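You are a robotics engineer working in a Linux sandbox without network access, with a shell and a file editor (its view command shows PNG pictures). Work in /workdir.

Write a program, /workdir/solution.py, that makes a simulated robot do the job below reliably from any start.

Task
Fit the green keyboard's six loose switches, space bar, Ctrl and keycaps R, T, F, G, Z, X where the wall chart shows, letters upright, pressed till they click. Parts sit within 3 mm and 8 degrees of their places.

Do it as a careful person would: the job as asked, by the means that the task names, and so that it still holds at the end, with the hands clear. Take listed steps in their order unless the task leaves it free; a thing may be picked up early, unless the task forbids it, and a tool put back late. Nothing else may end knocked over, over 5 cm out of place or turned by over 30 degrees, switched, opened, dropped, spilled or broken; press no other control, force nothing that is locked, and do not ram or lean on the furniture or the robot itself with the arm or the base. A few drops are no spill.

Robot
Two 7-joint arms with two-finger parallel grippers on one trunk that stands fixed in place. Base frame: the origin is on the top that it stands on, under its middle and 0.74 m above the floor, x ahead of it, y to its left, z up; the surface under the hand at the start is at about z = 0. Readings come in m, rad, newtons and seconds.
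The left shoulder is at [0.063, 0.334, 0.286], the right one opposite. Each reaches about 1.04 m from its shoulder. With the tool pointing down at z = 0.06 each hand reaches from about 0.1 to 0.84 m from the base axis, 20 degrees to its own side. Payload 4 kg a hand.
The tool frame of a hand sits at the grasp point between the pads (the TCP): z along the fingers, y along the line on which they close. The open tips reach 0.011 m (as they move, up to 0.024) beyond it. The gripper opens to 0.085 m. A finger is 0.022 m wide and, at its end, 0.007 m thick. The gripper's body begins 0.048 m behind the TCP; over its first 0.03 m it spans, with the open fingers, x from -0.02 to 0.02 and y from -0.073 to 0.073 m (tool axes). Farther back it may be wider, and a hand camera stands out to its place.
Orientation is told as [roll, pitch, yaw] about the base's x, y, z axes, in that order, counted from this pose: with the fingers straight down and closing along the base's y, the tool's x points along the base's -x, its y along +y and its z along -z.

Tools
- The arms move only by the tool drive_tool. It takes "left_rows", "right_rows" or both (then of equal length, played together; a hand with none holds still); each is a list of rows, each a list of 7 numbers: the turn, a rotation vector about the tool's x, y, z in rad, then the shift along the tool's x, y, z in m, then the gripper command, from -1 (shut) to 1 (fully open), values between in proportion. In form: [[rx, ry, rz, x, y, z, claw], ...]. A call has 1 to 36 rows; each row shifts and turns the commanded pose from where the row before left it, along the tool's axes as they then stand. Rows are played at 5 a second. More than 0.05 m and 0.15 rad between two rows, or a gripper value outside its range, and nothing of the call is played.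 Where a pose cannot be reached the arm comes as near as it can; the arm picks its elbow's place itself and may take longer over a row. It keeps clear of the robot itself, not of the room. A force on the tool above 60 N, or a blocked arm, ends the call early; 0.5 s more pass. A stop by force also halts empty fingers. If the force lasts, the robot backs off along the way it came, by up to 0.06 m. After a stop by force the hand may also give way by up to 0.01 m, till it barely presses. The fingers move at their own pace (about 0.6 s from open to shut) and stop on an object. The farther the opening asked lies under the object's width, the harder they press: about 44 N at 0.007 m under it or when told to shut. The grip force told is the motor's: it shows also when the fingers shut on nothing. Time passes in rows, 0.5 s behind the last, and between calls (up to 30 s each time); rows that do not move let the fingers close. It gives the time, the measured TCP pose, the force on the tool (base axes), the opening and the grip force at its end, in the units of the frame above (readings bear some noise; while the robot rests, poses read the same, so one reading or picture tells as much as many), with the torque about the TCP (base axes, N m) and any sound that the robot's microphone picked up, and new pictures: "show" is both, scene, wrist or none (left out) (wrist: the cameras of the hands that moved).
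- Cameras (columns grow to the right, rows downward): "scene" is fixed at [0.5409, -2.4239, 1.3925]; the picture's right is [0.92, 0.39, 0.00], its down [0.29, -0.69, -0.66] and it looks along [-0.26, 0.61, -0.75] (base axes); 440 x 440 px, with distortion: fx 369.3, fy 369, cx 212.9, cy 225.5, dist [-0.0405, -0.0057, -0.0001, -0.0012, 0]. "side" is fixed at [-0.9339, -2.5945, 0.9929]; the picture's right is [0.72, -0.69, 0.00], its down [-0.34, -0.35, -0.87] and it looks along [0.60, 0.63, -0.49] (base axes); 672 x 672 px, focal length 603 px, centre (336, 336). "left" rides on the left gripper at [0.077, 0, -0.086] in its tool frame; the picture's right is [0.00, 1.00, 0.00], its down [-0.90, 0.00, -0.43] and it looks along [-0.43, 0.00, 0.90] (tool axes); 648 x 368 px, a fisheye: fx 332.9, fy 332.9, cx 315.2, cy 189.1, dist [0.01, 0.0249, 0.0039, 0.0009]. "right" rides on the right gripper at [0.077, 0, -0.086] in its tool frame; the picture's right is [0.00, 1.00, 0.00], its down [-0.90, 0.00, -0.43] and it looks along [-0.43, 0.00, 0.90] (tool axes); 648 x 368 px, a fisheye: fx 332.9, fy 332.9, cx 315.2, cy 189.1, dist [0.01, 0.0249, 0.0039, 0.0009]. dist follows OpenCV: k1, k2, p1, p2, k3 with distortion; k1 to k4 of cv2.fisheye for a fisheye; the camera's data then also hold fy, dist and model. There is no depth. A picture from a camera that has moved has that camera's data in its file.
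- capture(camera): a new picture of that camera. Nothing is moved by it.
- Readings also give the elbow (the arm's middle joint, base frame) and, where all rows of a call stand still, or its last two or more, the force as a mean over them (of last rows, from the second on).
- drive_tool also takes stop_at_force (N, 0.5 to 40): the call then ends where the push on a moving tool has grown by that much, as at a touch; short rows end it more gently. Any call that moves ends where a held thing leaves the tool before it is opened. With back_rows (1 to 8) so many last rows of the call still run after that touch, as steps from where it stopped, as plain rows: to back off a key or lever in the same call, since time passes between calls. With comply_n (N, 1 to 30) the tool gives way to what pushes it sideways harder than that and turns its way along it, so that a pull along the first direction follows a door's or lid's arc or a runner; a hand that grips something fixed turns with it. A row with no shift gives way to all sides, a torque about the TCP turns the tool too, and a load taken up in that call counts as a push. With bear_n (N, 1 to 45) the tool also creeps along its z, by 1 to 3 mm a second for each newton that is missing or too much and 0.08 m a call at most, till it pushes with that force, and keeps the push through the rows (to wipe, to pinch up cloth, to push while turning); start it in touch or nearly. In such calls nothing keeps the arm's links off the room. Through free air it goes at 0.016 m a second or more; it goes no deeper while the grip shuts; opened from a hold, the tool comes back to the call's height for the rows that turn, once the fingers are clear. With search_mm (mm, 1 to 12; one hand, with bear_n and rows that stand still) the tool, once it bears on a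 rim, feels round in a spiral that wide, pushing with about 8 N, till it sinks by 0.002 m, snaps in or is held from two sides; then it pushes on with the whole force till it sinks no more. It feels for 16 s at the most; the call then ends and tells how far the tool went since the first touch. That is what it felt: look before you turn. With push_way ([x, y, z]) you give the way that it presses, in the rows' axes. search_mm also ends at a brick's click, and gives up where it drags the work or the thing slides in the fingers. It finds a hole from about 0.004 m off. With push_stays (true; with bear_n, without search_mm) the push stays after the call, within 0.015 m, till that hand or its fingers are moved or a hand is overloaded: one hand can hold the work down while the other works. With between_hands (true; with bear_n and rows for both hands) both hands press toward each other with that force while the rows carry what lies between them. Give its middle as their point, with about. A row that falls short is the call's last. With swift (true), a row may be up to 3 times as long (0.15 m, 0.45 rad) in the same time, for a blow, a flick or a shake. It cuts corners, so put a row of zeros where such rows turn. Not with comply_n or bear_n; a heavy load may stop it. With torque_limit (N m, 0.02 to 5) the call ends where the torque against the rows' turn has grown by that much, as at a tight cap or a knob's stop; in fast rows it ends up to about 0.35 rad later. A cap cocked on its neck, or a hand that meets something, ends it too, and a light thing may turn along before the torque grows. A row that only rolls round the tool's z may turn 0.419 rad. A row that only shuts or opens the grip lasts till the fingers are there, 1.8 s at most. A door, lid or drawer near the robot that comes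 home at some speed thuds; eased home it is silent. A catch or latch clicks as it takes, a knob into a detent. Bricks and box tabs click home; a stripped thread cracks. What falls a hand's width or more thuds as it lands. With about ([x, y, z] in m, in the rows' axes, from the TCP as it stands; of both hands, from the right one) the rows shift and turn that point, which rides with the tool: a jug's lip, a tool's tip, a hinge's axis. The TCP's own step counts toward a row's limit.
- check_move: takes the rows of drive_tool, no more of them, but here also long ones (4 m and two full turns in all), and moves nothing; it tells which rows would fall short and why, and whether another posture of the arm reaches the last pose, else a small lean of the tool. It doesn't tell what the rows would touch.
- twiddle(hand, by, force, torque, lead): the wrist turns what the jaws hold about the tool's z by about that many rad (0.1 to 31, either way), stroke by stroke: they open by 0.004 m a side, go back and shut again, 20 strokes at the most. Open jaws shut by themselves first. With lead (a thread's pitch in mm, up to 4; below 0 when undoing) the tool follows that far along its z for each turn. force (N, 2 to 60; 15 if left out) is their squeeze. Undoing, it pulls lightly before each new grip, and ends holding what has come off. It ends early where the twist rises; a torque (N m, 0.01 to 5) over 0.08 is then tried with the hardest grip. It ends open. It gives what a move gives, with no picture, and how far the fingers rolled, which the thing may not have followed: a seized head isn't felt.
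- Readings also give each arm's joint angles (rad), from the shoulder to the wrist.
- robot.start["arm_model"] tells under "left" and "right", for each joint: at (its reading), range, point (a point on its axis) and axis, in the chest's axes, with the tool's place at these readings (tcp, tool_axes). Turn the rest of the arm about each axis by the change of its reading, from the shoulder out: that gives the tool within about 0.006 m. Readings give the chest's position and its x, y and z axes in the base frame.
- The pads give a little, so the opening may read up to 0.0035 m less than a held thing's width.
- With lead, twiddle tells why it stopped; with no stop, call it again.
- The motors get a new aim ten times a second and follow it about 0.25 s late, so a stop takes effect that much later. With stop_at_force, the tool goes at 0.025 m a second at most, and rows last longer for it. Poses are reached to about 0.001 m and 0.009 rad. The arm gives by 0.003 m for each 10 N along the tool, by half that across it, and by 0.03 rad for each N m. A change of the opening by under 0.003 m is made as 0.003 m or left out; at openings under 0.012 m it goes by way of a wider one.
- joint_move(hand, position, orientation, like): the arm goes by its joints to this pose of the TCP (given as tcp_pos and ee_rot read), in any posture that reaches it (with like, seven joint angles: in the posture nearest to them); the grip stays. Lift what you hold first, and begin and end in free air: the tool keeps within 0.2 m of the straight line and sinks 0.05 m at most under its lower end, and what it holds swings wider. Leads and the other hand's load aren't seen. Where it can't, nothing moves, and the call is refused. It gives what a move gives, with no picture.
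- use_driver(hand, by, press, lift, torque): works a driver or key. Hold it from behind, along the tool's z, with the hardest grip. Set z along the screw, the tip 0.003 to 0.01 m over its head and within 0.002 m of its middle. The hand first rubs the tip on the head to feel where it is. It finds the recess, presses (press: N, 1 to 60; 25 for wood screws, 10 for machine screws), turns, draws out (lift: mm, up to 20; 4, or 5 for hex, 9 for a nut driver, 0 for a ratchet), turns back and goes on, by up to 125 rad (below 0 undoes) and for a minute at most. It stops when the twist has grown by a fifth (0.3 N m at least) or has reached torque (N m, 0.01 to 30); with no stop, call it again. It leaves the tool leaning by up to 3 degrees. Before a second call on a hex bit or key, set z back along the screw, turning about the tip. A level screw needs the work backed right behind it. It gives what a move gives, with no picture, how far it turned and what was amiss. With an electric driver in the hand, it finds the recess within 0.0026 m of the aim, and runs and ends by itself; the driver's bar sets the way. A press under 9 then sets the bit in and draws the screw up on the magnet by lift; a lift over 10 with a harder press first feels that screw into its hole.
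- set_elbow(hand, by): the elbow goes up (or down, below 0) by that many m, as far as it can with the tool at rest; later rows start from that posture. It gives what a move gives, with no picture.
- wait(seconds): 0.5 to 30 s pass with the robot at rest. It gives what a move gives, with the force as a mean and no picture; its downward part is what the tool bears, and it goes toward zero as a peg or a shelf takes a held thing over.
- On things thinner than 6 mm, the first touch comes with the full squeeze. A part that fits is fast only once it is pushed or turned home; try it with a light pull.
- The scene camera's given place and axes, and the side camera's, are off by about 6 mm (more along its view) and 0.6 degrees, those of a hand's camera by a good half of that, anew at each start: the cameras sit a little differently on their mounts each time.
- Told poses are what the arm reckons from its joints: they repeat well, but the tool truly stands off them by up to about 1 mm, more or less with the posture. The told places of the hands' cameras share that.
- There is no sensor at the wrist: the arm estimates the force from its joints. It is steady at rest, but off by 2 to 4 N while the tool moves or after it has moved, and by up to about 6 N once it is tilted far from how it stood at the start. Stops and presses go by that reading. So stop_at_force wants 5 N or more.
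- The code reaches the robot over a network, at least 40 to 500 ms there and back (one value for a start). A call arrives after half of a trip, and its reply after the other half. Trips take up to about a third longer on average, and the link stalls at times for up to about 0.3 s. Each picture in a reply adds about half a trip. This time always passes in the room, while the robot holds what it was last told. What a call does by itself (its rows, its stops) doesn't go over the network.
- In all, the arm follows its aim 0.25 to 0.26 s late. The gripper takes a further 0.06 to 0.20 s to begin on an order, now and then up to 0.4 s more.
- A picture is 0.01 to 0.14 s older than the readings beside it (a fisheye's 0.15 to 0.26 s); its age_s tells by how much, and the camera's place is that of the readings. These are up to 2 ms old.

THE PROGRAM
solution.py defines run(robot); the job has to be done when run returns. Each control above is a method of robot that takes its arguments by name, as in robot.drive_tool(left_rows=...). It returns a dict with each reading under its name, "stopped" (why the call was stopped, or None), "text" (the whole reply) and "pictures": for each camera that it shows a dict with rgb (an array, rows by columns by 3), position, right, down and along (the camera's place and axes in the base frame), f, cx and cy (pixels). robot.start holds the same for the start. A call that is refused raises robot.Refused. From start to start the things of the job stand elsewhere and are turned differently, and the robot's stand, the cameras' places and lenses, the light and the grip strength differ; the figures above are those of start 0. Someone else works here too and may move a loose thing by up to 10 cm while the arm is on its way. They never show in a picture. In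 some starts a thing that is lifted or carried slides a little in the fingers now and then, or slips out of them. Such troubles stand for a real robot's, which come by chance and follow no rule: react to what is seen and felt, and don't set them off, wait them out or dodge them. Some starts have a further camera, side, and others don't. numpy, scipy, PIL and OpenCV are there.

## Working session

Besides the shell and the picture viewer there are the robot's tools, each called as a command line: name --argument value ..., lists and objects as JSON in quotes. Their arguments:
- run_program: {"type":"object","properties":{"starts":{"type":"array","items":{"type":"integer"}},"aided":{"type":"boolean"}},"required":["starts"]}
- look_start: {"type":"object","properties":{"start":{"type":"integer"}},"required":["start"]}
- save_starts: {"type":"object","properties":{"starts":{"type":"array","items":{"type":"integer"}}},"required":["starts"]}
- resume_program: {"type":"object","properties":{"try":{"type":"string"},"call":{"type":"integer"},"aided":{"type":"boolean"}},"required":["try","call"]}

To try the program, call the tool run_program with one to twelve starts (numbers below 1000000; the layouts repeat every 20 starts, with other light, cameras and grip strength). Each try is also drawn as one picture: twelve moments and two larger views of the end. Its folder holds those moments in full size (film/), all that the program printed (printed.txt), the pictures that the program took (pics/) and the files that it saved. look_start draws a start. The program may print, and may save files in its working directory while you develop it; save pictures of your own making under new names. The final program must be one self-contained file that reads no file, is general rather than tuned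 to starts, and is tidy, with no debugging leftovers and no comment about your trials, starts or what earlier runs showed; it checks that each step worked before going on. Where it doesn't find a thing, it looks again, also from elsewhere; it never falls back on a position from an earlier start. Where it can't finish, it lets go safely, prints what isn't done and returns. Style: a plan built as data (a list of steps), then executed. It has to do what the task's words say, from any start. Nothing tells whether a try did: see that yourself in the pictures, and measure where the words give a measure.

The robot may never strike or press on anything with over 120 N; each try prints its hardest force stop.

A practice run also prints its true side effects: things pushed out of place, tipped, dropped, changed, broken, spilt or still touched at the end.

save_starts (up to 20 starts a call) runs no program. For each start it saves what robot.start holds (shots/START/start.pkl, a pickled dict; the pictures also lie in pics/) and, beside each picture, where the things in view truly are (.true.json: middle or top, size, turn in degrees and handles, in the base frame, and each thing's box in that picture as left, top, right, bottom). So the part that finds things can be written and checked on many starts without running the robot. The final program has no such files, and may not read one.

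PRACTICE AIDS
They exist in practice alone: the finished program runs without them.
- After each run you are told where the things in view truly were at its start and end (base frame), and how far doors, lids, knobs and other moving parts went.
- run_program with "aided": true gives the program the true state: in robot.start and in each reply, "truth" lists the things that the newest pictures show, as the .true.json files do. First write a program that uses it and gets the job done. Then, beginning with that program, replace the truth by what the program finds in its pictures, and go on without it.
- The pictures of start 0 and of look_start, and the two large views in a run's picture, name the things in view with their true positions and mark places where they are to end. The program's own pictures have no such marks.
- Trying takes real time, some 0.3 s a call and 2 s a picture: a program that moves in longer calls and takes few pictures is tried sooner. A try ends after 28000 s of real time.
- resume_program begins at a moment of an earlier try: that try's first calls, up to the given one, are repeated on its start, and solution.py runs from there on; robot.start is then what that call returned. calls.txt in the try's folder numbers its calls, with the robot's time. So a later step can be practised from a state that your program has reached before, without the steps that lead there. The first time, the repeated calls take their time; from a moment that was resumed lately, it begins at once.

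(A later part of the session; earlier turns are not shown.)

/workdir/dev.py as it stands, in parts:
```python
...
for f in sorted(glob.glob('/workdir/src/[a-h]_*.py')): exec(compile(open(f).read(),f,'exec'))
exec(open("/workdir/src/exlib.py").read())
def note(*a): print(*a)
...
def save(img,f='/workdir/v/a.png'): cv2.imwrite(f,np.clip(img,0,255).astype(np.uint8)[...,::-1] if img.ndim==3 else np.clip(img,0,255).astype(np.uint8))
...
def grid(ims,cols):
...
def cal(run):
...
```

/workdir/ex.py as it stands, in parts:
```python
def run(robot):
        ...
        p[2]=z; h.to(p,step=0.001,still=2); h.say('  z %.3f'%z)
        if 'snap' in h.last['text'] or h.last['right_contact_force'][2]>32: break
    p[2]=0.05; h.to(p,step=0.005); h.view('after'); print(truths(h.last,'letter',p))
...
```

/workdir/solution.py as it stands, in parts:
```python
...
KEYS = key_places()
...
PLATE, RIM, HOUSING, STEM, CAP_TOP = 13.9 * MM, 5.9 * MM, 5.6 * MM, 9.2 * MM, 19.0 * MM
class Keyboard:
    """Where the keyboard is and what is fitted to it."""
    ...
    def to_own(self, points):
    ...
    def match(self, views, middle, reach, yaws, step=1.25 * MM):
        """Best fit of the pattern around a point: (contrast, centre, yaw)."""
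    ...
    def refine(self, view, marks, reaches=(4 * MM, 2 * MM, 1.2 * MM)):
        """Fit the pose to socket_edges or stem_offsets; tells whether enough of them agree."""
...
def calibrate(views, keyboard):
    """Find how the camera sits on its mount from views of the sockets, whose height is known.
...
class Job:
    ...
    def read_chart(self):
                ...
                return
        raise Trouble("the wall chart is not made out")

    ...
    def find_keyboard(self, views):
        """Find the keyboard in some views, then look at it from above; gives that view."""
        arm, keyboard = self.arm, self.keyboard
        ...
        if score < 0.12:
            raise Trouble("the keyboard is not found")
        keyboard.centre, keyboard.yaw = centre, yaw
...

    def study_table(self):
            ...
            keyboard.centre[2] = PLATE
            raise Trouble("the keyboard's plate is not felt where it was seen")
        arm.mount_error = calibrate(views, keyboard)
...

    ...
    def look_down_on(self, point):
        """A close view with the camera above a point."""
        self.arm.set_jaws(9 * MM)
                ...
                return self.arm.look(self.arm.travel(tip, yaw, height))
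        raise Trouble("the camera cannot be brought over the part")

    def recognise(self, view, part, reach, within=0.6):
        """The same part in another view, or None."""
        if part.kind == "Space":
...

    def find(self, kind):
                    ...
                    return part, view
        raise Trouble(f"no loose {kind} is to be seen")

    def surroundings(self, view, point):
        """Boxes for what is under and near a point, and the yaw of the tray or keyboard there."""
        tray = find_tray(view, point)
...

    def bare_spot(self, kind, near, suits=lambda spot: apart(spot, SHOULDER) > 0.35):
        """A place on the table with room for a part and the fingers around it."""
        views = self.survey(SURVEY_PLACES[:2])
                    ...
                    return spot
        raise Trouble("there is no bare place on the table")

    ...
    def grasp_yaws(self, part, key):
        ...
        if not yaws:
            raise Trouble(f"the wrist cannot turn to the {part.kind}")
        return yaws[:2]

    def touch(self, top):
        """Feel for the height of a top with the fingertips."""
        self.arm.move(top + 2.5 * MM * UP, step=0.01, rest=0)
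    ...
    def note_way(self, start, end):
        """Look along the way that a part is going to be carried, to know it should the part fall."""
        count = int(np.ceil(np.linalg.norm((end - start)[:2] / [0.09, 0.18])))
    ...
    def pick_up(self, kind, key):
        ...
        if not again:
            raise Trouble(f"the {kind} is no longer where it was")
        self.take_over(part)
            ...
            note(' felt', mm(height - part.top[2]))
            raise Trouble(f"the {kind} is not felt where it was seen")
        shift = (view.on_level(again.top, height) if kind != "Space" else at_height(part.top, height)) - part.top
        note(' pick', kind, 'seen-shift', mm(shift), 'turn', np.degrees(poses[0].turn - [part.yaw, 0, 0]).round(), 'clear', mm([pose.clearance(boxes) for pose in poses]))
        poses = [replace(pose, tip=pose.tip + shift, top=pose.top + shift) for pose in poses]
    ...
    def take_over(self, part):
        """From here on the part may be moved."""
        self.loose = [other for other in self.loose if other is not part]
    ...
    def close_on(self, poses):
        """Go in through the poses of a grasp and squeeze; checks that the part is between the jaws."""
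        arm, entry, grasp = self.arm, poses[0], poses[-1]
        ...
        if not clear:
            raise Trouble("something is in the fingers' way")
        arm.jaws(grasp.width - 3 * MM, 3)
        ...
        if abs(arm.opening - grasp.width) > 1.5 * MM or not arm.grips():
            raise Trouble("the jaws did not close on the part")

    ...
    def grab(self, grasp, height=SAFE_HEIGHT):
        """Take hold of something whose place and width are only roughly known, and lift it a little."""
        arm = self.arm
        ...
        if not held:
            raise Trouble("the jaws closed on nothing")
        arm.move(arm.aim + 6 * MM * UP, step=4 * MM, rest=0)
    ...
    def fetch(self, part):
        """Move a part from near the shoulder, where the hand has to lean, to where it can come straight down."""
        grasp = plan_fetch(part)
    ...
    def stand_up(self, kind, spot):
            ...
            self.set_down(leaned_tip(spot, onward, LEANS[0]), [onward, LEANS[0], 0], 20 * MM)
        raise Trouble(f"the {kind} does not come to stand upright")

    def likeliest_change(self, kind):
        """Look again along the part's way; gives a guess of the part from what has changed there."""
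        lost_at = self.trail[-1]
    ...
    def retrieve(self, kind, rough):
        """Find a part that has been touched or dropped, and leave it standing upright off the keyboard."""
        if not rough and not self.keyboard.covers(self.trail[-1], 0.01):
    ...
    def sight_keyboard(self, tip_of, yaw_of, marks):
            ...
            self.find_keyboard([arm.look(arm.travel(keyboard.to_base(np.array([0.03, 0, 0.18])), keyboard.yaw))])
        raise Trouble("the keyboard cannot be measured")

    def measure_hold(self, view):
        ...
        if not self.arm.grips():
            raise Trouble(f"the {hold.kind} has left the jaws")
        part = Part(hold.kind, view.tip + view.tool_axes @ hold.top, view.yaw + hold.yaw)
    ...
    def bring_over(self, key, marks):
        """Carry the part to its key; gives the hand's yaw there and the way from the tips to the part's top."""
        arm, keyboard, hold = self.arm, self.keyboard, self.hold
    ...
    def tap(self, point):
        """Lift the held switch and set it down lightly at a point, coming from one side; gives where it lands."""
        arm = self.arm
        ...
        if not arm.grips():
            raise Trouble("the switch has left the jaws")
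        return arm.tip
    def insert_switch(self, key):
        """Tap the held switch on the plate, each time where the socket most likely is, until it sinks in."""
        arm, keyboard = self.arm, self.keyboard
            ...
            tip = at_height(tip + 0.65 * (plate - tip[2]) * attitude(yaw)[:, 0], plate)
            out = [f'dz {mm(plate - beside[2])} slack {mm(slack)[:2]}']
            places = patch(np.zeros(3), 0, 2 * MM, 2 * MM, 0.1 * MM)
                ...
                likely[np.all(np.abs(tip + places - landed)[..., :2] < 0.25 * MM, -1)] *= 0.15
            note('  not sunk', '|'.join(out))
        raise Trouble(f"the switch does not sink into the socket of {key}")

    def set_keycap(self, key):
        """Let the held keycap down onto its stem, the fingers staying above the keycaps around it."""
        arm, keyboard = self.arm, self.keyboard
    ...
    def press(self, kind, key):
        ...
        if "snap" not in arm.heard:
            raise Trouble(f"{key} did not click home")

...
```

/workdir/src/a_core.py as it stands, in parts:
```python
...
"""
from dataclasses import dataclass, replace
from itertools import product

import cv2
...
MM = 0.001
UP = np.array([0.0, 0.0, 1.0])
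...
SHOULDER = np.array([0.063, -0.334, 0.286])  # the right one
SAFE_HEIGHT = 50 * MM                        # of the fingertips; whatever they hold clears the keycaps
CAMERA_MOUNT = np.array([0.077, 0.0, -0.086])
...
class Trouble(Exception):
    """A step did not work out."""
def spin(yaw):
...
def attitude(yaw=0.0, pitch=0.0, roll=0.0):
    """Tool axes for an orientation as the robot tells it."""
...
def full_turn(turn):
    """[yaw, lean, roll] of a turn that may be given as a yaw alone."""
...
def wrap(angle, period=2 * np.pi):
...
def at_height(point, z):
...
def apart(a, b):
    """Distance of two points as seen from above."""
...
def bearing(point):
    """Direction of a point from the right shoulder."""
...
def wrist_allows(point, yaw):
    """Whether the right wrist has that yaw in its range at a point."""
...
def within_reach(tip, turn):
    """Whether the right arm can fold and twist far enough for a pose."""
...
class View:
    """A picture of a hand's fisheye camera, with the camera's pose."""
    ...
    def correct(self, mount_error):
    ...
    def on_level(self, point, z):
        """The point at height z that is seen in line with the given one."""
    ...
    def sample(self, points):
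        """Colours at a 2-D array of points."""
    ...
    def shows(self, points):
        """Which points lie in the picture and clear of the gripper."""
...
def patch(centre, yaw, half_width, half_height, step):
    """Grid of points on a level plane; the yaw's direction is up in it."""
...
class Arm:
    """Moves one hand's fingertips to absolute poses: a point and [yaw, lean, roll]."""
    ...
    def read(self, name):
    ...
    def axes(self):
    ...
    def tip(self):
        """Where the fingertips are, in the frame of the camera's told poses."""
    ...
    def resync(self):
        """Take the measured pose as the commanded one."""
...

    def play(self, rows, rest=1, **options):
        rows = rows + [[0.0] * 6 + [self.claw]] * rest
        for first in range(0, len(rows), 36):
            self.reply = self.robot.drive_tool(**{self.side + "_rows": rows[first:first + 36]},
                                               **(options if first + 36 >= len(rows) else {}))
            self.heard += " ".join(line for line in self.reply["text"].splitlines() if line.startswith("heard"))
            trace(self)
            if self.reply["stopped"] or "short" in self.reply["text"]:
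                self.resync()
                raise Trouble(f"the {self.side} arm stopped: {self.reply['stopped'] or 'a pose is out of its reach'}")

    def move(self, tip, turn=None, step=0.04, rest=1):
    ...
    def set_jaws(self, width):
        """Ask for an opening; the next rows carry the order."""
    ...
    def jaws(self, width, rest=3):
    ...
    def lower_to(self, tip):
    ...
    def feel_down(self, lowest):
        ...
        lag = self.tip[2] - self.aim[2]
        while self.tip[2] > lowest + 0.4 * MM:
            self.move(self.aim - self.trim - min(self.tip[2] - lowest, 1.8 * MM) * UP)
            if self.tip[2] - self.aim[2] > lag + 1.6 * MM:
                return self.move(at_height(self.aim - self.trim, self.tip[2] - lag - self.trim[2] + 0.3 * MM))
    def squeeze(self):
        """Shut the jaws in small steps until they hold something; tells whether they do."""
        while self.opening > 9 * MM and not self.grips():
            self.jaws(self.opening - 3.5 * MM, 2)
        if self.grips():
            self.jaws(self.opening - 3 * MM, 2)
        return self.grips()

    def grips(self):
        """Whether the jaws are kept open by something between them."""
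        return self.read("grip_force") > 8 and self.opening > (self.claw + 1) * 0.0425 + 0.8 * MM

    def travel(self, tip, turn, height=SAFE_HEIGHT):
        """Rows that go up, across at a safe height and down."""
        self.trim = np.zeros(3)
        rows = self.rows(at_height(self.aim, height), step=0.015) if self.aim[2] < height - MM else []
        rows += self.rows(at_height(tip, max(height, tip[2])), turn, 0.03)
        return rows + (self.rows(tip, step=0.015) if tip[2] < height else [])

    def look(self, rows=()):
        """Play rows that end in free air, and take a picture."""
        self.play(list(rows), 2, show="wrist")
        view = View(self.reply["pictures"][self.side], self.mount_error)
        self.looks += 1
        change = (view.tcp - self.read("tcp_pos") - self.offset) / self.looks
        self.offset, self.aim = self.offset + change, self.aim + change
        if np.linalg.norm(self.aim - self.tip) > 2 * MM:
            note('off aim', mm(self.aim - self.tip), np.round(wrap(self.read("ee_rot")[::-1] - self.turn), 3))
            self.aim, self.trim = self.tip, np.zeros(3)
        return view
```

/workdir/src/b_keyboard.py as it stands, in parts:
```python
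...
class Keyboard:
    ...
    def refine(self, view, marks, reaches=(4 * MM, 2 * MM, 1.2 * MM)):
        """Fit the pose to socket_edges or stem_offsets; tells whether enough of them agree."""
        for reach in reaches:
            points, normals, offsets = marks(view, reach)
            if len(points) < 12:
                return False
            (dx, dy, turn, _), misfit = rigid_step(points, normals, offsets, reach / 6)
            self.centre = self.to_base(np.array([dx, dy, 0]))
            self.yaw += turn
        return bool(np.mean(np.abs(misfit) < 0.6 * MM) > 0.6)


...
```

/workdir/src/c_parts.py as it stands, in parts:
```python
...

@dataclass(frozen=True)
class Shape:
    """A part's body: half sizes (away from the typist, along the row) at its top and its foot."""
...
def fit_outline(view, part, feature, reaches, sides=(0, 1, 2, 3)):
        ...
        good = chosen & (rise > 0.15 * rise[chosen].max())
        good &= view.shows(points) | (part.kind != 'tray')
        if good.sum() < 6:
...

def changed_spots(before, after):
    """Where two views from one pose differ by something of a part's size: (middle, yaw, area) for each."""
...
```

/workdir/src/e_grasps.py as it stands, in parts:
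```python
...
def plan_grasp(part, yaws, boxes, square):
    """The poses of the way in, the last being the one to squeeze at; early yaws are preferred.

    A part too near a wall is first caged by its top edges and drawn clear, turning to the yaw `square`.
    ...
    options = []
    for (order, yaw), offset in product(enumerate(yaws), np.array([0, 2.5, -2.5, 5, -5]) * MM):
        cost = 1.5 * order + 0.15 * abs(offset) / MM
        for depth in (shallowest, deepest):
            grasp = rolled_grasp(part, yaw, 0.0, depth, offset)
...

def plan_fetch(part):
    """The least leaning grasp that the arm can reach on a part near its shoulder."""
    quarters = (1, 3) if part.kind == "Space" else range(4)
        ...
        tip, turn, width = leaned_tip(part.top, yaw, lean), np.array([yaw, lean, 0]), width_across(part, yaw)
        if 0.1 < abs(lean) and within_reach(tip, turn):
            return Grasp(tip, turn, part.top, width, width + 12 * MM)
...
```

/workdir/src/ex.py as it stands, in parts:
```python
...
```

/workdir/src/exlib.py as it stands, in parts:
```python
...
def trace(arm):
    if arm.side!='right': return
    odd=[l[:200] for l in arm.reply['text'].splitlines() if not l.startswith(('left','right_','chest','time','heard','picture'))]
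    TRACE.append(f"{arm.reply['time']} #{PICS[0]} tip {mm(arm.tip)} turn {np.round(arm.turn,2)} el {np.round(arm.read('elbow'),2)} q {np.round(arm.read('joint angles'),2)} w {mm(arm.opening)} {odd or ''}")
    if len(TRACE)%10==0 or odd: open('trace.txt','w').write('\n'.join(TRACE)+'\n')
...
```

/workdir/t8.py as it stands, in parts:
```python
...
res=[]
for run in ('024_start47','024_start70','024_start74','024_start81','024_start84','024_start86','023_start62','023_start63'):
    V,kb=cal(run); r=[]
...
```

```bash
cd /workdir && cp -r src src_ctx4 && python - <<'E'
import re
def sub(path, old, new, count=1):
    s=open(path).read()
    assert s.count(old)>=1, (path, old)
    open(path,'w').write(s.replace(old,new,count))
A='src/a_core.py'
sub(A,'''SAFE_HEIGHT = 50 * MM  ''','''OPEN_PLACE = np.array([0.42, -0.18, 0.1])    # where the right hand can turn every way
SAFE_HEIGHT = 50 * MM  ''')
sub(A,'''    def play(self, rows, rest=1, **options):
        rows = rows + [[0.0] * 6 + [self.claw]] * rest
        for first in range(0, len(rows), 36):
            self.reply = self.robot.drive_tool(**{self.side + "_rows": rows[first:first + 36]},
                                               **(options if first + 36 >= len(rows) else {}))
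            self.heard += " ".join(line for line in self.reply["text"].splitlines() if line.startswith("heard"))
            trace(self)
            if self.reply["stopped"] or "short" in self.reply["text"]:
                self.resync()
                raise Trouble(f"the {self.side} arm stopped: {self.reply['stopped'] or 'a pose is out of its reach'}")
''','''    def call(self, control, **arguments):
        try:
            self.reply = control(**arguments)
        except self.robot.Refused as refusal:
            self.resync()
            raise Trouble(f"a move was refused: {refusal}") from None
        self.heard += " ".join(line for line in self.reply["text"].splitlines() if line.startswith("heard"))
        trace(self)  # dbg
        if self.reply["stopped"] or "out of reach" in self.reply["text"]:
            self.resync()
            raise Trouble(f"the {self.side} arm stopped: {self.reply['stopped'] or 'a pose is out of its reach'}")

    def play(self, rows, rest=1, **options):
        rows = rows + [[0.0] * 6 + [self.claw]] * rest
        for first in range(0, len(rows), 36):
            self.call(self.robot.drive_tool, **{self.side + "_rows": rows[first:first + 36]},
                      **(options if first + 36 >= len(rows) else {}))
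''')
sub(A,'''        while self.tip[2] > lowest + 0.4 * MM:
            self.move(self.aim - self.trim - min(self.tip[2] - lowest, 1.8 * MM) * UP)
''','''        for _ in range(20):
            if self.tip[2] < lowest + 0.4 * MM:
                break
            self.move(self.aim - self.trim - min(self.tip[2] - lowest, 1.8 * MM) * UP)
''')
sub(A,'''        while self.opening > 9 * MM and not self.grips():
            self.jaws(self.opening - 3.5 * MM, 2)
        if self.grips():
            self.jaws(self.opening - 3 * MM, 2)
        return self.grips()
''','''        for width in np.arange(self.opening - 3.5 * MM, 5 * MM, -3.5 * MM):
            self.jaws(width, 2)
            if self.grips():
                self.jaws(self.opening - 3 * MM, 2)
                break
        return self.grips()
''')
s=open(A).read()
i=s.index('    def travel(self')
s=s[:i]+'''    def travel(self, tip, turn, height=SAFE_HEIGHT):
        """Rows that go up, across at a safe height and down; round about, if the straight way is out of reach."""
        self.trim = np.zeros(3)
        rows = self.rows(at_height(self.aim, height), step=0.015) if self.aim[2] < height - MM else []
        over, turn = at_height(tip, max(height, tip[2])), full_turn(turn)
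        way = np.linspace([*self.aim, *self.turn], [*over, *turn], 12)
        reached = [within_reach(pose[:3], pose[3:]) for pose in way]
        if reached[0] and reached[-1] and not all(reached):
            note('  detour', mm(self.aim), mm(over), self.turn.round(2), turn.round(2))  # dbg
            rows += self.rows(at_height(self.aim, max(self.aim[2], SAFE_HEIGHT)), step=0.015)
            for step in (self.turn, self.turn[0], turn[0], turn):
                rows += self.rows(OPEN_PLACE, step, 0.03)
            rows += self.rows(at_height(over, max(over[2], SAFE_HEIGHT)), step=0.03)
        rows += self.rows(over, turn, 0.03)
        return rows + (self.rows(tip, step=0.015) if tip[2] < height else [])

    def look(self, rows=()):
        """Play rows that end in free air, and take a picture."""
        self.play(list(rows), 2, show="wrist")
        view = View(self.reply["pictures"][self.side], self.mount_error)
        self.looks += 1
        change = (view.tcp - self.read("tcp_pos") - self.offset) / self.looks
        self.offset, self.aim = self.offset + change, self.aim + change
        twist = wrap(self.read("ee_rot")[::-1] - self.turn)
        if np.linalg.norm(twist) > 0.012:
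            note('off turn', twist.round(3))  # dbg
            self.turn = self.turn + 0.6 * twist
        if np.linalg.norm(self.aim - self.tip) > 2 * MM:
            self.aim, self.trim = self.tip, np.zeros(3)
        return view

    def keep_elbow_up(self):
        if self.read("elbow")[2] < 0.43:
            note('elbow', self.read("elbow"))  # dbg
            self.call(self.robot.set_elbow, hand=self.side, by=0.15)
            note('elbow', self.read("elbow"), mm(self.aim - self.tip))  # dbg
'''
open(A,'w').write(s)

B='src/b_keyboard.py'
sub(B,'''        """Fit the pose to socket_edges or stem_offsets; tells whether enough of them agree."""
        for reach in reaches:
            points, normals, offsets = marks(view, reach)
            if len(points) < 12:
                return False
            (dx, dy, turn, _), misfit = rigid_step(points, normals, offsets, reach / 6)
            self.centre = self.to_base(np.array([dx, dy, 0]))
            self.yaw += turn
        return bool(np.mean(np.abs(misfit) < 0.6 * MM) > 0.6)
''','''        """Fit the pose to socket_edges or stem_offsets, if enough of them agree; tells whether they do."""
        before, agree = (self.centre, self.yaw), False
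        for reach in reaches:
            points, normals, offsets = marks(view, reach)
            agree = len(points) >= 12
            if not agree:
                break
            (dx, dy, turn, _), misfit = rigid_step(points, normals, offsets, reach / 6)
            self.centre, self.yaw = self.to_base(np.array([dx, dy, 0])), self.yaw + turn
            agree = np.mean(np.abs(misfit) < 0.6 * MM) > 0.6
        if not agree:
            self.centre, self.yaw = before
        return agree
''')

C='src/c_parts.py'
s=open(C).read()
s=s[:s.index('def changed_spots')]+'''def shows_bevel(view, part):
    """Whether a keycap's face has its sloping sides around it; the underside bears the legend too, but is flat."""
    ring, outward = outline(*SHAPES[part.kind].top, 5)
    inner, outer = (brightness(view.sample(((ring + out * outward) @ spin(part.yaw).T + part.top).reshape(4, 5, 3)))
                    for out in (-0.9 * MM, 0.7 * MM))
    return np.abs((outer - inner).mean(1)).max() > 0.14


def change_map(before, after, step):
    """Points of a level plane and how much two views from one pose differ there, slight shifts aside."""
    points, old, seen = table_patch(before, 18 * MM, step)
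    new, seen_again = mosaic([after], points, 1.2)
    seen = cv2.erode(np.uint8(seen & seen_again), np.ones((5, 5), np.uint8)) > 0
    old, new = (np.dstack([feature(cv2.GaussianBlur(rgb, (0, 0), 1)) for feature in (brightness, blueness, greenness)])
                for rgb in (old, new))
    old += np.median((new - old)[seen], axis=0)
    least, change = np.full(seen.shape, np.inf), np.zeros_like(new)
    for shift in product(range(-4, 5), repeat=2):
        both = np.float32(seen & np.roll(seen, shift, (0, 1)))
        difference = (new - np.roll(old, shift, (0, 1))) * both[..., None]
        cost = cv2.blur(np.minimum(np.abs(difference[..., 0]), 0.3), (45, 45)) / (cv2.blur(both, (45, 45)) + 1e-3)
        cost += 0.002 * np.hypot(*shift)
        better = cost < least
        least[better], change[better] = cost[better], difference[better]
    lighter, bluer, greener = change.transpose(2, 0, 1)
    # Shadows only darken, and they move with the arm.
    amount = np.maximum(lighter, -0.25 * lighter) + np.abs(bluer) + np.abs(greener)
    return points, np.clip(amount - 0.1, 0, 0.6)


def changed_spots(before, after):
    """Where something of a part's size has come or gone between two views: (middle, yaw, strength) for each."""
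    step = 0.8 * MM
    points, amount = change_map(before, after, step)
    strength = cv2.GaussianBlur(amount, (0, 0), 4 * MM / step) - 0.7 * cv2.GaussianBlur(amount, (0, 0), 16 * MM / step)
    peaks = (strength == ndimage.maximum_filter(strength, 21)) & (strength > 0.04)
    return [(point, 0.0, float(value)) for point, value in zip(points[peaks], strength[peaks])]
'''
open(C,'w').write(s)
E
cat > t7.py <<'E'
from dev import *
import time
ims=[]
for run,prs,tr in (('024_start81',((49,53),(50,54),(48,55)),(343,-49,8)),('024_start74',((92,113),(93,114)),(288,26,26)),('024_start86',((107,122),(108,123),(106,124)),(308,103,28)),('024_start86',((107,129),(108,128)),(316,108,26)),('024_start47',((95,138),(122,136)),(379,-76,5))):
    V,kb=cal(run)
    for j,i in prs:
        if np.linalg.norm(V[j].tip-V[i].tip)>0.005: j=min(range(i-1),key=lambda j:np.linalg.norm(V[j].tip-V[i].tip)+abs(V[j].yaw-V[i].yaw))
        if np.linalg.norm(V[j].tip-V[i].tip)>0.005: continue
        t=time.time(); S=sorted(changed_spots(V[j],V[i]),key=lambda s:-s[2])
        print(run,j,i,tr,round(time.time()-t,1),[(mm(V[i].on_level(p,tr[2]*MM+3*MM),0)[:2].tolist(),round(s,2)) for p,y,s in S[:5]])
        ims.append(change_map(V[j],V[i],0.8*MM)[1][:400,:400]*400)
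save(grid(ims,4))
E
python t7.py
```

```text
024_start81 49 53 (343, -49, 8) 0.2 [([344.0, -47.0], 0.43), ([310.0, 143.0], 0.07), ([308.0, 124.0], 0.05), ([253.0, 117.0], 0.04)]
024_start81 50 54 (343, -49, 8) 0.2 [([344.0, -47.0], 0.45), ([325.0, -120.0], 0.06), ([427.0, -61.0], 0.04)]
024_start81 48 55 (343, -49, 8) 0.2 [([442.0, -48.0], 0.36)]
024_start74 92 113 (288, 26, 26) 0.2 [([293.0, 29.0], 0.37), ([310.0, 36.0], 0.13), ([347.0, 52.0], 0.1), ([254.0, 15.0], 0.1), ([250.0, 41.0], 0.09)]
024_start74 93 114 (288, 26, 26) 0.2 [([291.0, 33.0], 0.43), ([316.0, -5.0], 0.08), ([307.0, 138.0], 0.07), ([307.0, 106.0], 0.05), ([298.0, 281.0], 0.05)]
024_start86 107 122 (308, 103, 28) 0.3 [([296.0, -42.0], 0.37), ([313.0, 101.0], 0.36), ([254.0, -42.0], 0.26), ([350.0, 61.0], 0.25), ([297.0, 125.0], 0.22)]
024_start86 108 123 (308, 103, 28) 0.3 [([315.0, 104.0], 0.41), ([365.0, 147.0], 0.27), ([361.0, 63.0], 0.26), ([299.0, -18.0], 0.2), ([328.0, -18.0], 0.19)]
024_start86 106 124 (308, 103, 28) 0.3 [([391.0, 150.0], 0.37), ([368.0, 156.0], 0.32), ([365.0, 66.0], 0.25), ([421.0, 147.0], 0.15), ([352.0, 100.0], 0.1)]
024_start86 107 129 (316, 108, 26) 0.2 [([319.0, 108.0], 0.45), ([297.0, -45.0], 0.28), ([362.0, 151.0], 0.25), ([352.0, 61.0], 0.24), ([298.0, 114.0], 0.22)]
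024_start86 108 128 (316, 108, 26) 0.2 [([321.0, 107.0], 0.44), ([366.0, 148.0], 0.27), ([362.0, 62.0], 0.24), ([328.0, -20.0], 0.21), ([298.0, -20.0], 0.19)]
024_start47 107 138 (379, -76, 5) 0.8 [([379.0, -77.0], 0.43), ([525.0, -116.0], 0.16), ([476.0, 49.0], 0.15), ([445.0, -484.0], 0.14), ([484.0, -456.0], 0.14)]
```

View /workdir/v/a.png

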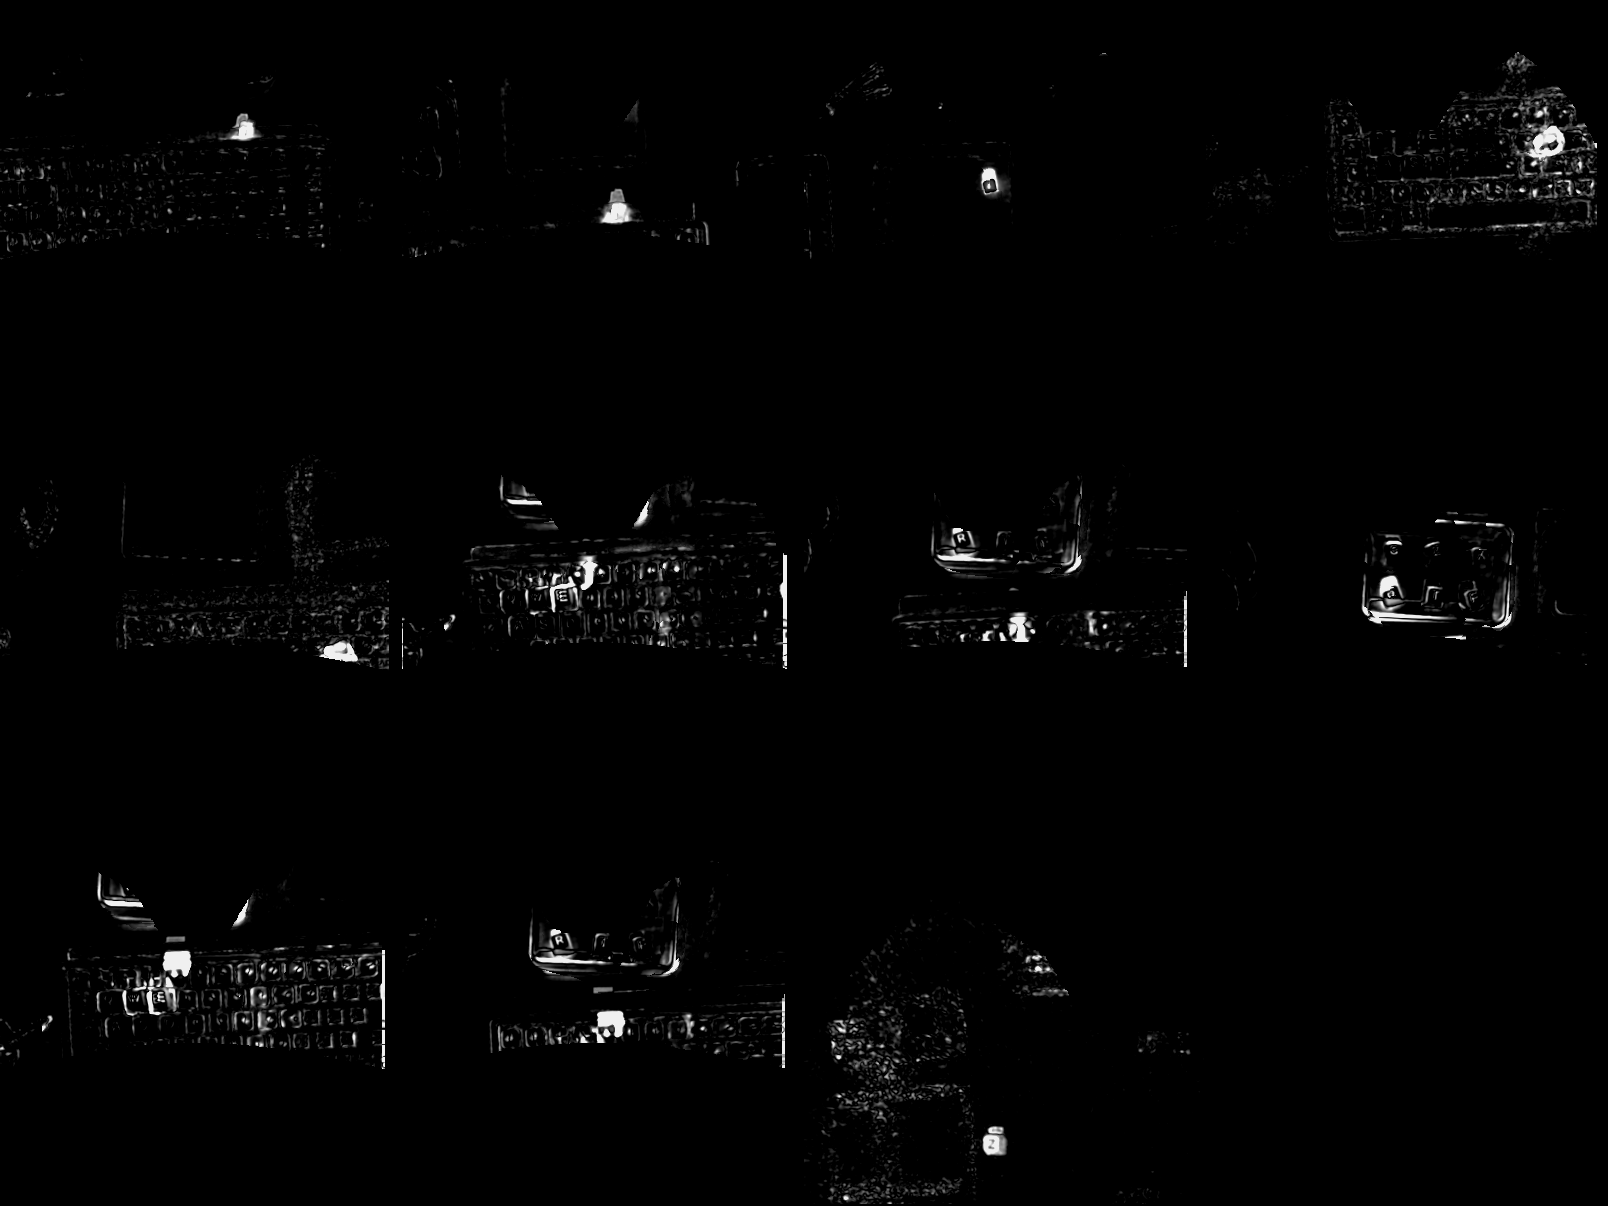

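```bash
cd /workdir && python - <<'E'
def sub(path, old, new, count=1):
    s=open(path).read()
    assert s.count(old)>=1, (path, old)
    open(path,'w').write(s.replace(old,new,count))
C='src/c_parts.py'
s=open(C).read()
s=s[:s.index('def change_map')]+'''def change_map(before, after, step):
    """Points of a level plane, and how much lighter, bluer and greener each has become, slight shifts aside."""
    points, old, seen = table_patch(before, 18 * MM, step)
    new, seen_again = mosaic([after], points, 1.2)
    seen = ndimage.binary_erosion(seen & seen_again, iterations=4)
    old, new = (np.dstack([feature(cv2.GaussianBlur(rgb, (0, 0), 1)) for feature in (brightness, blueness, greenness)])
                for rgb in (old, new))
    old += np.median((new - old)[seen], axis=0)
    least, change = np.full(seen.shape, np.inf), np.zeros_like(new)
    for shift in product(range(-4, 5), repeat=2):
        both = np.float32(seen & np.roll(seen, shift, (0, 1)))
        difference = (new - np.roll(old, shift, (0, 1))) * both[..., None]
        cost = cv2.blur(np.minimum(np.abs(difference[..., 0]), 0.3), (45, 45)) / (cv2.blur(both, (45, 45)) + 1e-3)
        cost += 0.002 * np.hypot(*shift)
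        better = cost < least
        least[better], change[better] = cost[better], difference[better]
    return points, *change.transpose(2, 0, 1)


def changed_spots(before, after, kind):
    """Where a part may have come to lie between two views from one pose; the score tells how much changed."""
    step = 0.8 * MM
    points, lighter, bluer, greener = change_map(before, after, step)
    if kind == "Space":
        mask = cv2.morphologyEx(np.uint8(greener > 0.2), cv2.MORPH_CLOSE, np.ones((11, 11), np.uint8))
        mask = cv2.morphologyEx(mask, cv2.MORPH_OPEN, np.ones((7, 7), np.uint8))
        return [Part(kind, at_height(middle, points[0, 0, 2]), yaw, 4 * length)
                for middle, yaw, _, length in outlines(mask, points) if 0.04 < length < 0.14]
    # Shadows only darken, and they move with the arm.
    amount = np.clip(np.maximum(lighter, -0.25 * lighter) + np.abs(bluer) + np.abs(greener) - 0.1, 0, 0.6)
    strength = cv2.GaussianBlur(amount, (0, 0), 4 * MM / step) - 0.7 * cv2.GaussianBlur(amount, (0, 0), 16 * MM / step)
    peaks = (strength == ndimage.maximum_filter(strength, 21)) & (strength > 0.08)
    return [Part(kind, point, 0.0, float(value)) for point, value in zip(points[peaks], strength[peaks])]
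'''
open(C,'w').write(s)
sub(C,"part.kind != 'tray'",'part.kind != "tray"')
G='src/e_grasps.py'
sub(G,'''    """The poses of the way in, the last being the one to squeeze at; early yaws are preferred.
''','''    """The poses of the way in, the last being the one to squeeze at; each yaw comes with a cost.
''')
sub(G,'''    for (order, yaw), offset in product(enumerate(yaws), np.array([0, 2.5, -2.5, 5, -5]) * MM):
        cost = 1.5 * order + 0.15 * abs(offset) / MM
''','''    for (yaw, yaw_cost), offset in product(yaws, np.array([0, 2.5, -2.5, 5, -5]) * MM):
        cost = yaw_cost + 0.15 * abs(offset) / MM
''')
sub(G,'''def plan_fetch(part):
    """The least leaning grasp that the arm can reach on a part near its shoulder."""''','''def plan_fetch(part, least_lean):
    """The least leaning grasp that the arm can reach on a part near its shoulder."""''')
sub(G,"if 0.1 < abs(lean) and within_reach","if least_lean < abs(lean) and within_reach")
E
cat > src/f_job.py <<'E'


# ---------------------------------------------------------------- the job

CHART_POSES = ((0.44, 0.06, 0.39), (0.44, -0.06, 0.42), (0.44, 0.18, 0.36), (0.36, 0.06, 0.44))
TABLE_PLACES = ((0.41, -0.2), (0.25, -0.2))  # of the fingertips, to see the table to the right of the keyboard
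SURVEYS = ((*TABLE_PLACES, (0.25, 0.17), (0.41, 0.17)),
           ((0.45, 0.08), (0.33, 0.22), (0.2, 0.1), (0.33, 0.0), (0.21, -0.12), (0.34, -0.22), (0.47, -0.12)))
SURVEY_HEIGHT = 0.16
EMPTY_SOCKETS = np.array([0, -0.09, 0])      # their middle, in the keyboard's frame
# Over the empty sockets: the fingertips' place, and their yaw.
CALIBRATION_POSES = (((0.04, -0.03, 0.08), 0), ((0, 0, 0.03), 0.5), ((0, 0, 0.03), -0.8),
                     ((0, 0, 0.03), -2.0), ((0, 0, 0.03), -3.0))
OVERHEAD = np.array([55 * MM, 0, 0])         # from a point to the fingertips, with the camera above the point
# Where the shut fingers press, in mm from a key's middle, to stay off its neighbours.
PRESS_ASIDE = {"Home": (0, 1), "R": (2, 0), "T": (2, 0), "F": (-2, 0), "G": (-2, 0), "Z": (-2, 0), "X": (0, -2)}
TAPS = 16
ROLLS = 8


def face_of(kind):
    return "switch" if kind in COLOURS else kind


@dataclass
class Hold:
    """A part in the jaws: its pose relative to the hand."""
    kind: str
    top: np.ndarray
    yaw: float


@dataclass
class Errand:
    """A part that is to go onto a key, and how far it has come."""
    kind: str
    key: str
    tries: int = 0
    placed: bool = False
    place: np.ndarray = None                 # where it was last known to be, once touched
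    before: list = field(default_factory=list)        # views of its way, from before it was carried
    left: list = field(default_factory=list)          # places that it was taken from or sought at in vain
    quarters: list = field(default_factory=list)      # turns of the hand that it has been grasped with

    def __str__(self):
        return f"{self.kind} switch on {self.key}" if self.kind in COLOURS else f"{self.key} keycap"


class Job:
    def __init__(self, robot):
        self.robot, self.arm = robot, Arm(robot, "right")
        self.keyboard = Keyboard()
        self.chart, self.tints = {}, None
        self.loose, self.trays = [], []      # parts that stand upright on the table or in a tray; the trays
        self.errand = None
        self.taken_at = None                 # the grasp with which the jaws took what they hold
        self.hold = None
        self.surveys = cycle(SURVEYS)

    # ------------------------------------------------------------ getting ready

    def park_left_hand(self):
        left = Arm(self.robot, "left")
        left.set_jaws(0)
        yaw = 1.0 + 0.4 * left.read("joint angles")[6]
        left.play(left.rows(np.array([0.3, left.tip[1], 0.33])) + left.rows(np.array([0.2, 0.6, 0.33]), yaw))

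    def read_chart(self):
        self.arm.set_jaws(0)
        for place in CHART_POSES:
            self.chart = read_chart(self.arm.look(self.arm.rows(np.array(place), (0, -1.4, 0))), self.keyboard.sockets)
            if self.chart:
                return
        raise Trouble("the wall chart is not made out")

    def survey(self, places):
        self.arm.set_jaws(0)
        return [self.arm.look(self.arm.travel(at_height(place, SURVEY_HEIGHT), 0, SURVEY_HEIGHT)) for place in places]

    def find_keyboard(self, views):
        """Find the keyboard in some views, then look at it from above; gives that view."""
        arm, keyboard = self.arm, self.keyboard
        _, centre, yaw = keyboard.match(views, np.array([0.3, 0.05, 0]), 0.25, np.arange(-0.6, 0.61, 0.06))
        view = arm.look(arm.travel(centre + spin(yaw) @ [0.03, 0, 0.13], yaw))
        score, centre, yaw = keyboard.match([view], centre, 0.05, yaw + np.arange(-5, 6) * 0.02)
        note('kb', score, mm(centre), yaw)  # dbg
        if score < 0.12:
            raise Trouble("the keyboard is not found")
        keyboard.centre, keyboard.yaw = centre, yaw
        return view

    def study_table(self):
        """Find the keyboard, calibrate the camera on it, and note the loose parts and their trays."""
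        arm, keyboard = self.arm, self.keyboard
        overview = self.survey(next(self.surveys))
        self.tints = table_tints(overview)
        views = [self.find_keyboard(overview)]
        views += [arm.look(arm.rows(keyboard.to_base(EMPTY_SOCKETS + place), keyboard.yaw + yaw))
                  for place, yaw in CALIBRATION_POSES]
        if keyboard.match(views[-3:], keyboard.centre, 10 * MM, [keyboard.yaw])[0] < 0.1:
            raise Trouble("the keyboard is no longer where it was")
        plate = keyboard.to_base(EMPTY_SOCKETS + 9 * MM * UP)
        arm.play(arm.travel(plate, keyboard.yaw, plate[2] + 0.02))
        height = self.touch(at_height(plate, PLATE))
        if abs(height - PLATE) > 1.9 * MM:
            raise Trouble("the keyboard's plate is not felt where it was seen")
        keyboard.centre = at_height(keyboard.centre, height)
        arm.mount_error = calibrate(views, keyboard)
        note('cal', mm(arm.mount_error), mm(keyboard.centre, 2), keyboard.yaw); np.save('cal.npy', [*arm.mount_error, *keyboard.centre, keyboard.yaw])  # dbg
        self.note_parts([view.correct(arm.mount_error) for view in overview])
        for part, view in product(self.loose, overview):
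            known = any(apart(part.top, tray.top) < 0.06 for tray in self.trays)
            if not known and part.kind not in ("Space", "Ctrl") and view.shows(part.top):
                self.note_tray(view, part.top)
        note('trays', [mm(t.top, 0) for t in self.trays])  # dbg

    # ------------------------------------------------------------ finding parts

    def note_parts(self, views):
        seen = []
        for view in views:
            seen += spot_small_parts(view, 14 * MM, lambda point: not self.keyboard.covers(point), self.tints)
            seen += spot_green_parts(view, KEYCAP.height, self.keyboard, self.tints)
        self.loose = []
        for part in sorted(seen, key=lambda part: -part.score):
            if all(apart(part.top, other.top) > 9 * MM for other in self.loose):
                self.loose.append(part)
        note('loose', ' '.join(part.kind for part in self.loose))  # dbg

    def note_tray(self, view, point):
        tray = find_tray(view, point)
        if tray:
            self.trays = [tray] + [other for other in self.trays if apart(other.top, tray.top) > 0.11]
        return tray

    def look_down_on(self, point, facing=0.0, lowest=SAFE_HEIGHT):
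        """A close view with the camera above a point."""
        self.arm.set_jaws(9 * MM)
        for height, yaw in product(lowest + np.array([0, 0.03, 0.07, 0.13]), facing - np.array([0, 0.6, 1.2])):
            tip = at_height(point + spin(yaw) @ OVERHEAD, height)
            if within_reach(tip, yaw) and tip[0] > 0.17:
                return self.arm.look(self.arm.travel(tip, yaw, height))
        raise Trouble("the camera cannot be brought over the part")

    def look_at(self, part):
        """The space bar only fits into a close view when it lies about crosswise in it."""
        facing = wrap(part.yaw + 1, np.pi) - 1
        return self.look_down_on(part.top, facing if part.kind == "Space" and facing < -0.7 else 0.0)

    def recognise(self, view, part, reach, within=0.6):
        """The same part in another view, or None."""
        if part.kind == "Space":
            found = fit_outline(view, part, greenness, (reach, 2 * MM, 1.5 * MM))
        else:
            found = identify(view, part.top, [face_of(part.kind)], reach, part.yaw, within)
        return found if is_sure(found) else None

    def find(self, kind):
        """Look closely at a loose part of a kind, searching the table anew if need be; gives it and the view."""
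        near = 0 * UP if self.errand.place is None else self.errand.place
        for attempt in range(3):
            if attempt:
                self.note_parts(self.survey(next(self.surveys)))
            alike = [part for part in self.loose if face_of(part.kind) == face_of(kind)]
            for guess in sorted(alike, key=lambda part: (part.kind != kind, apart(part.top, near))):
                view = self.look_at(guess)
                part = self.recognise(view, guess, 5 * MM)
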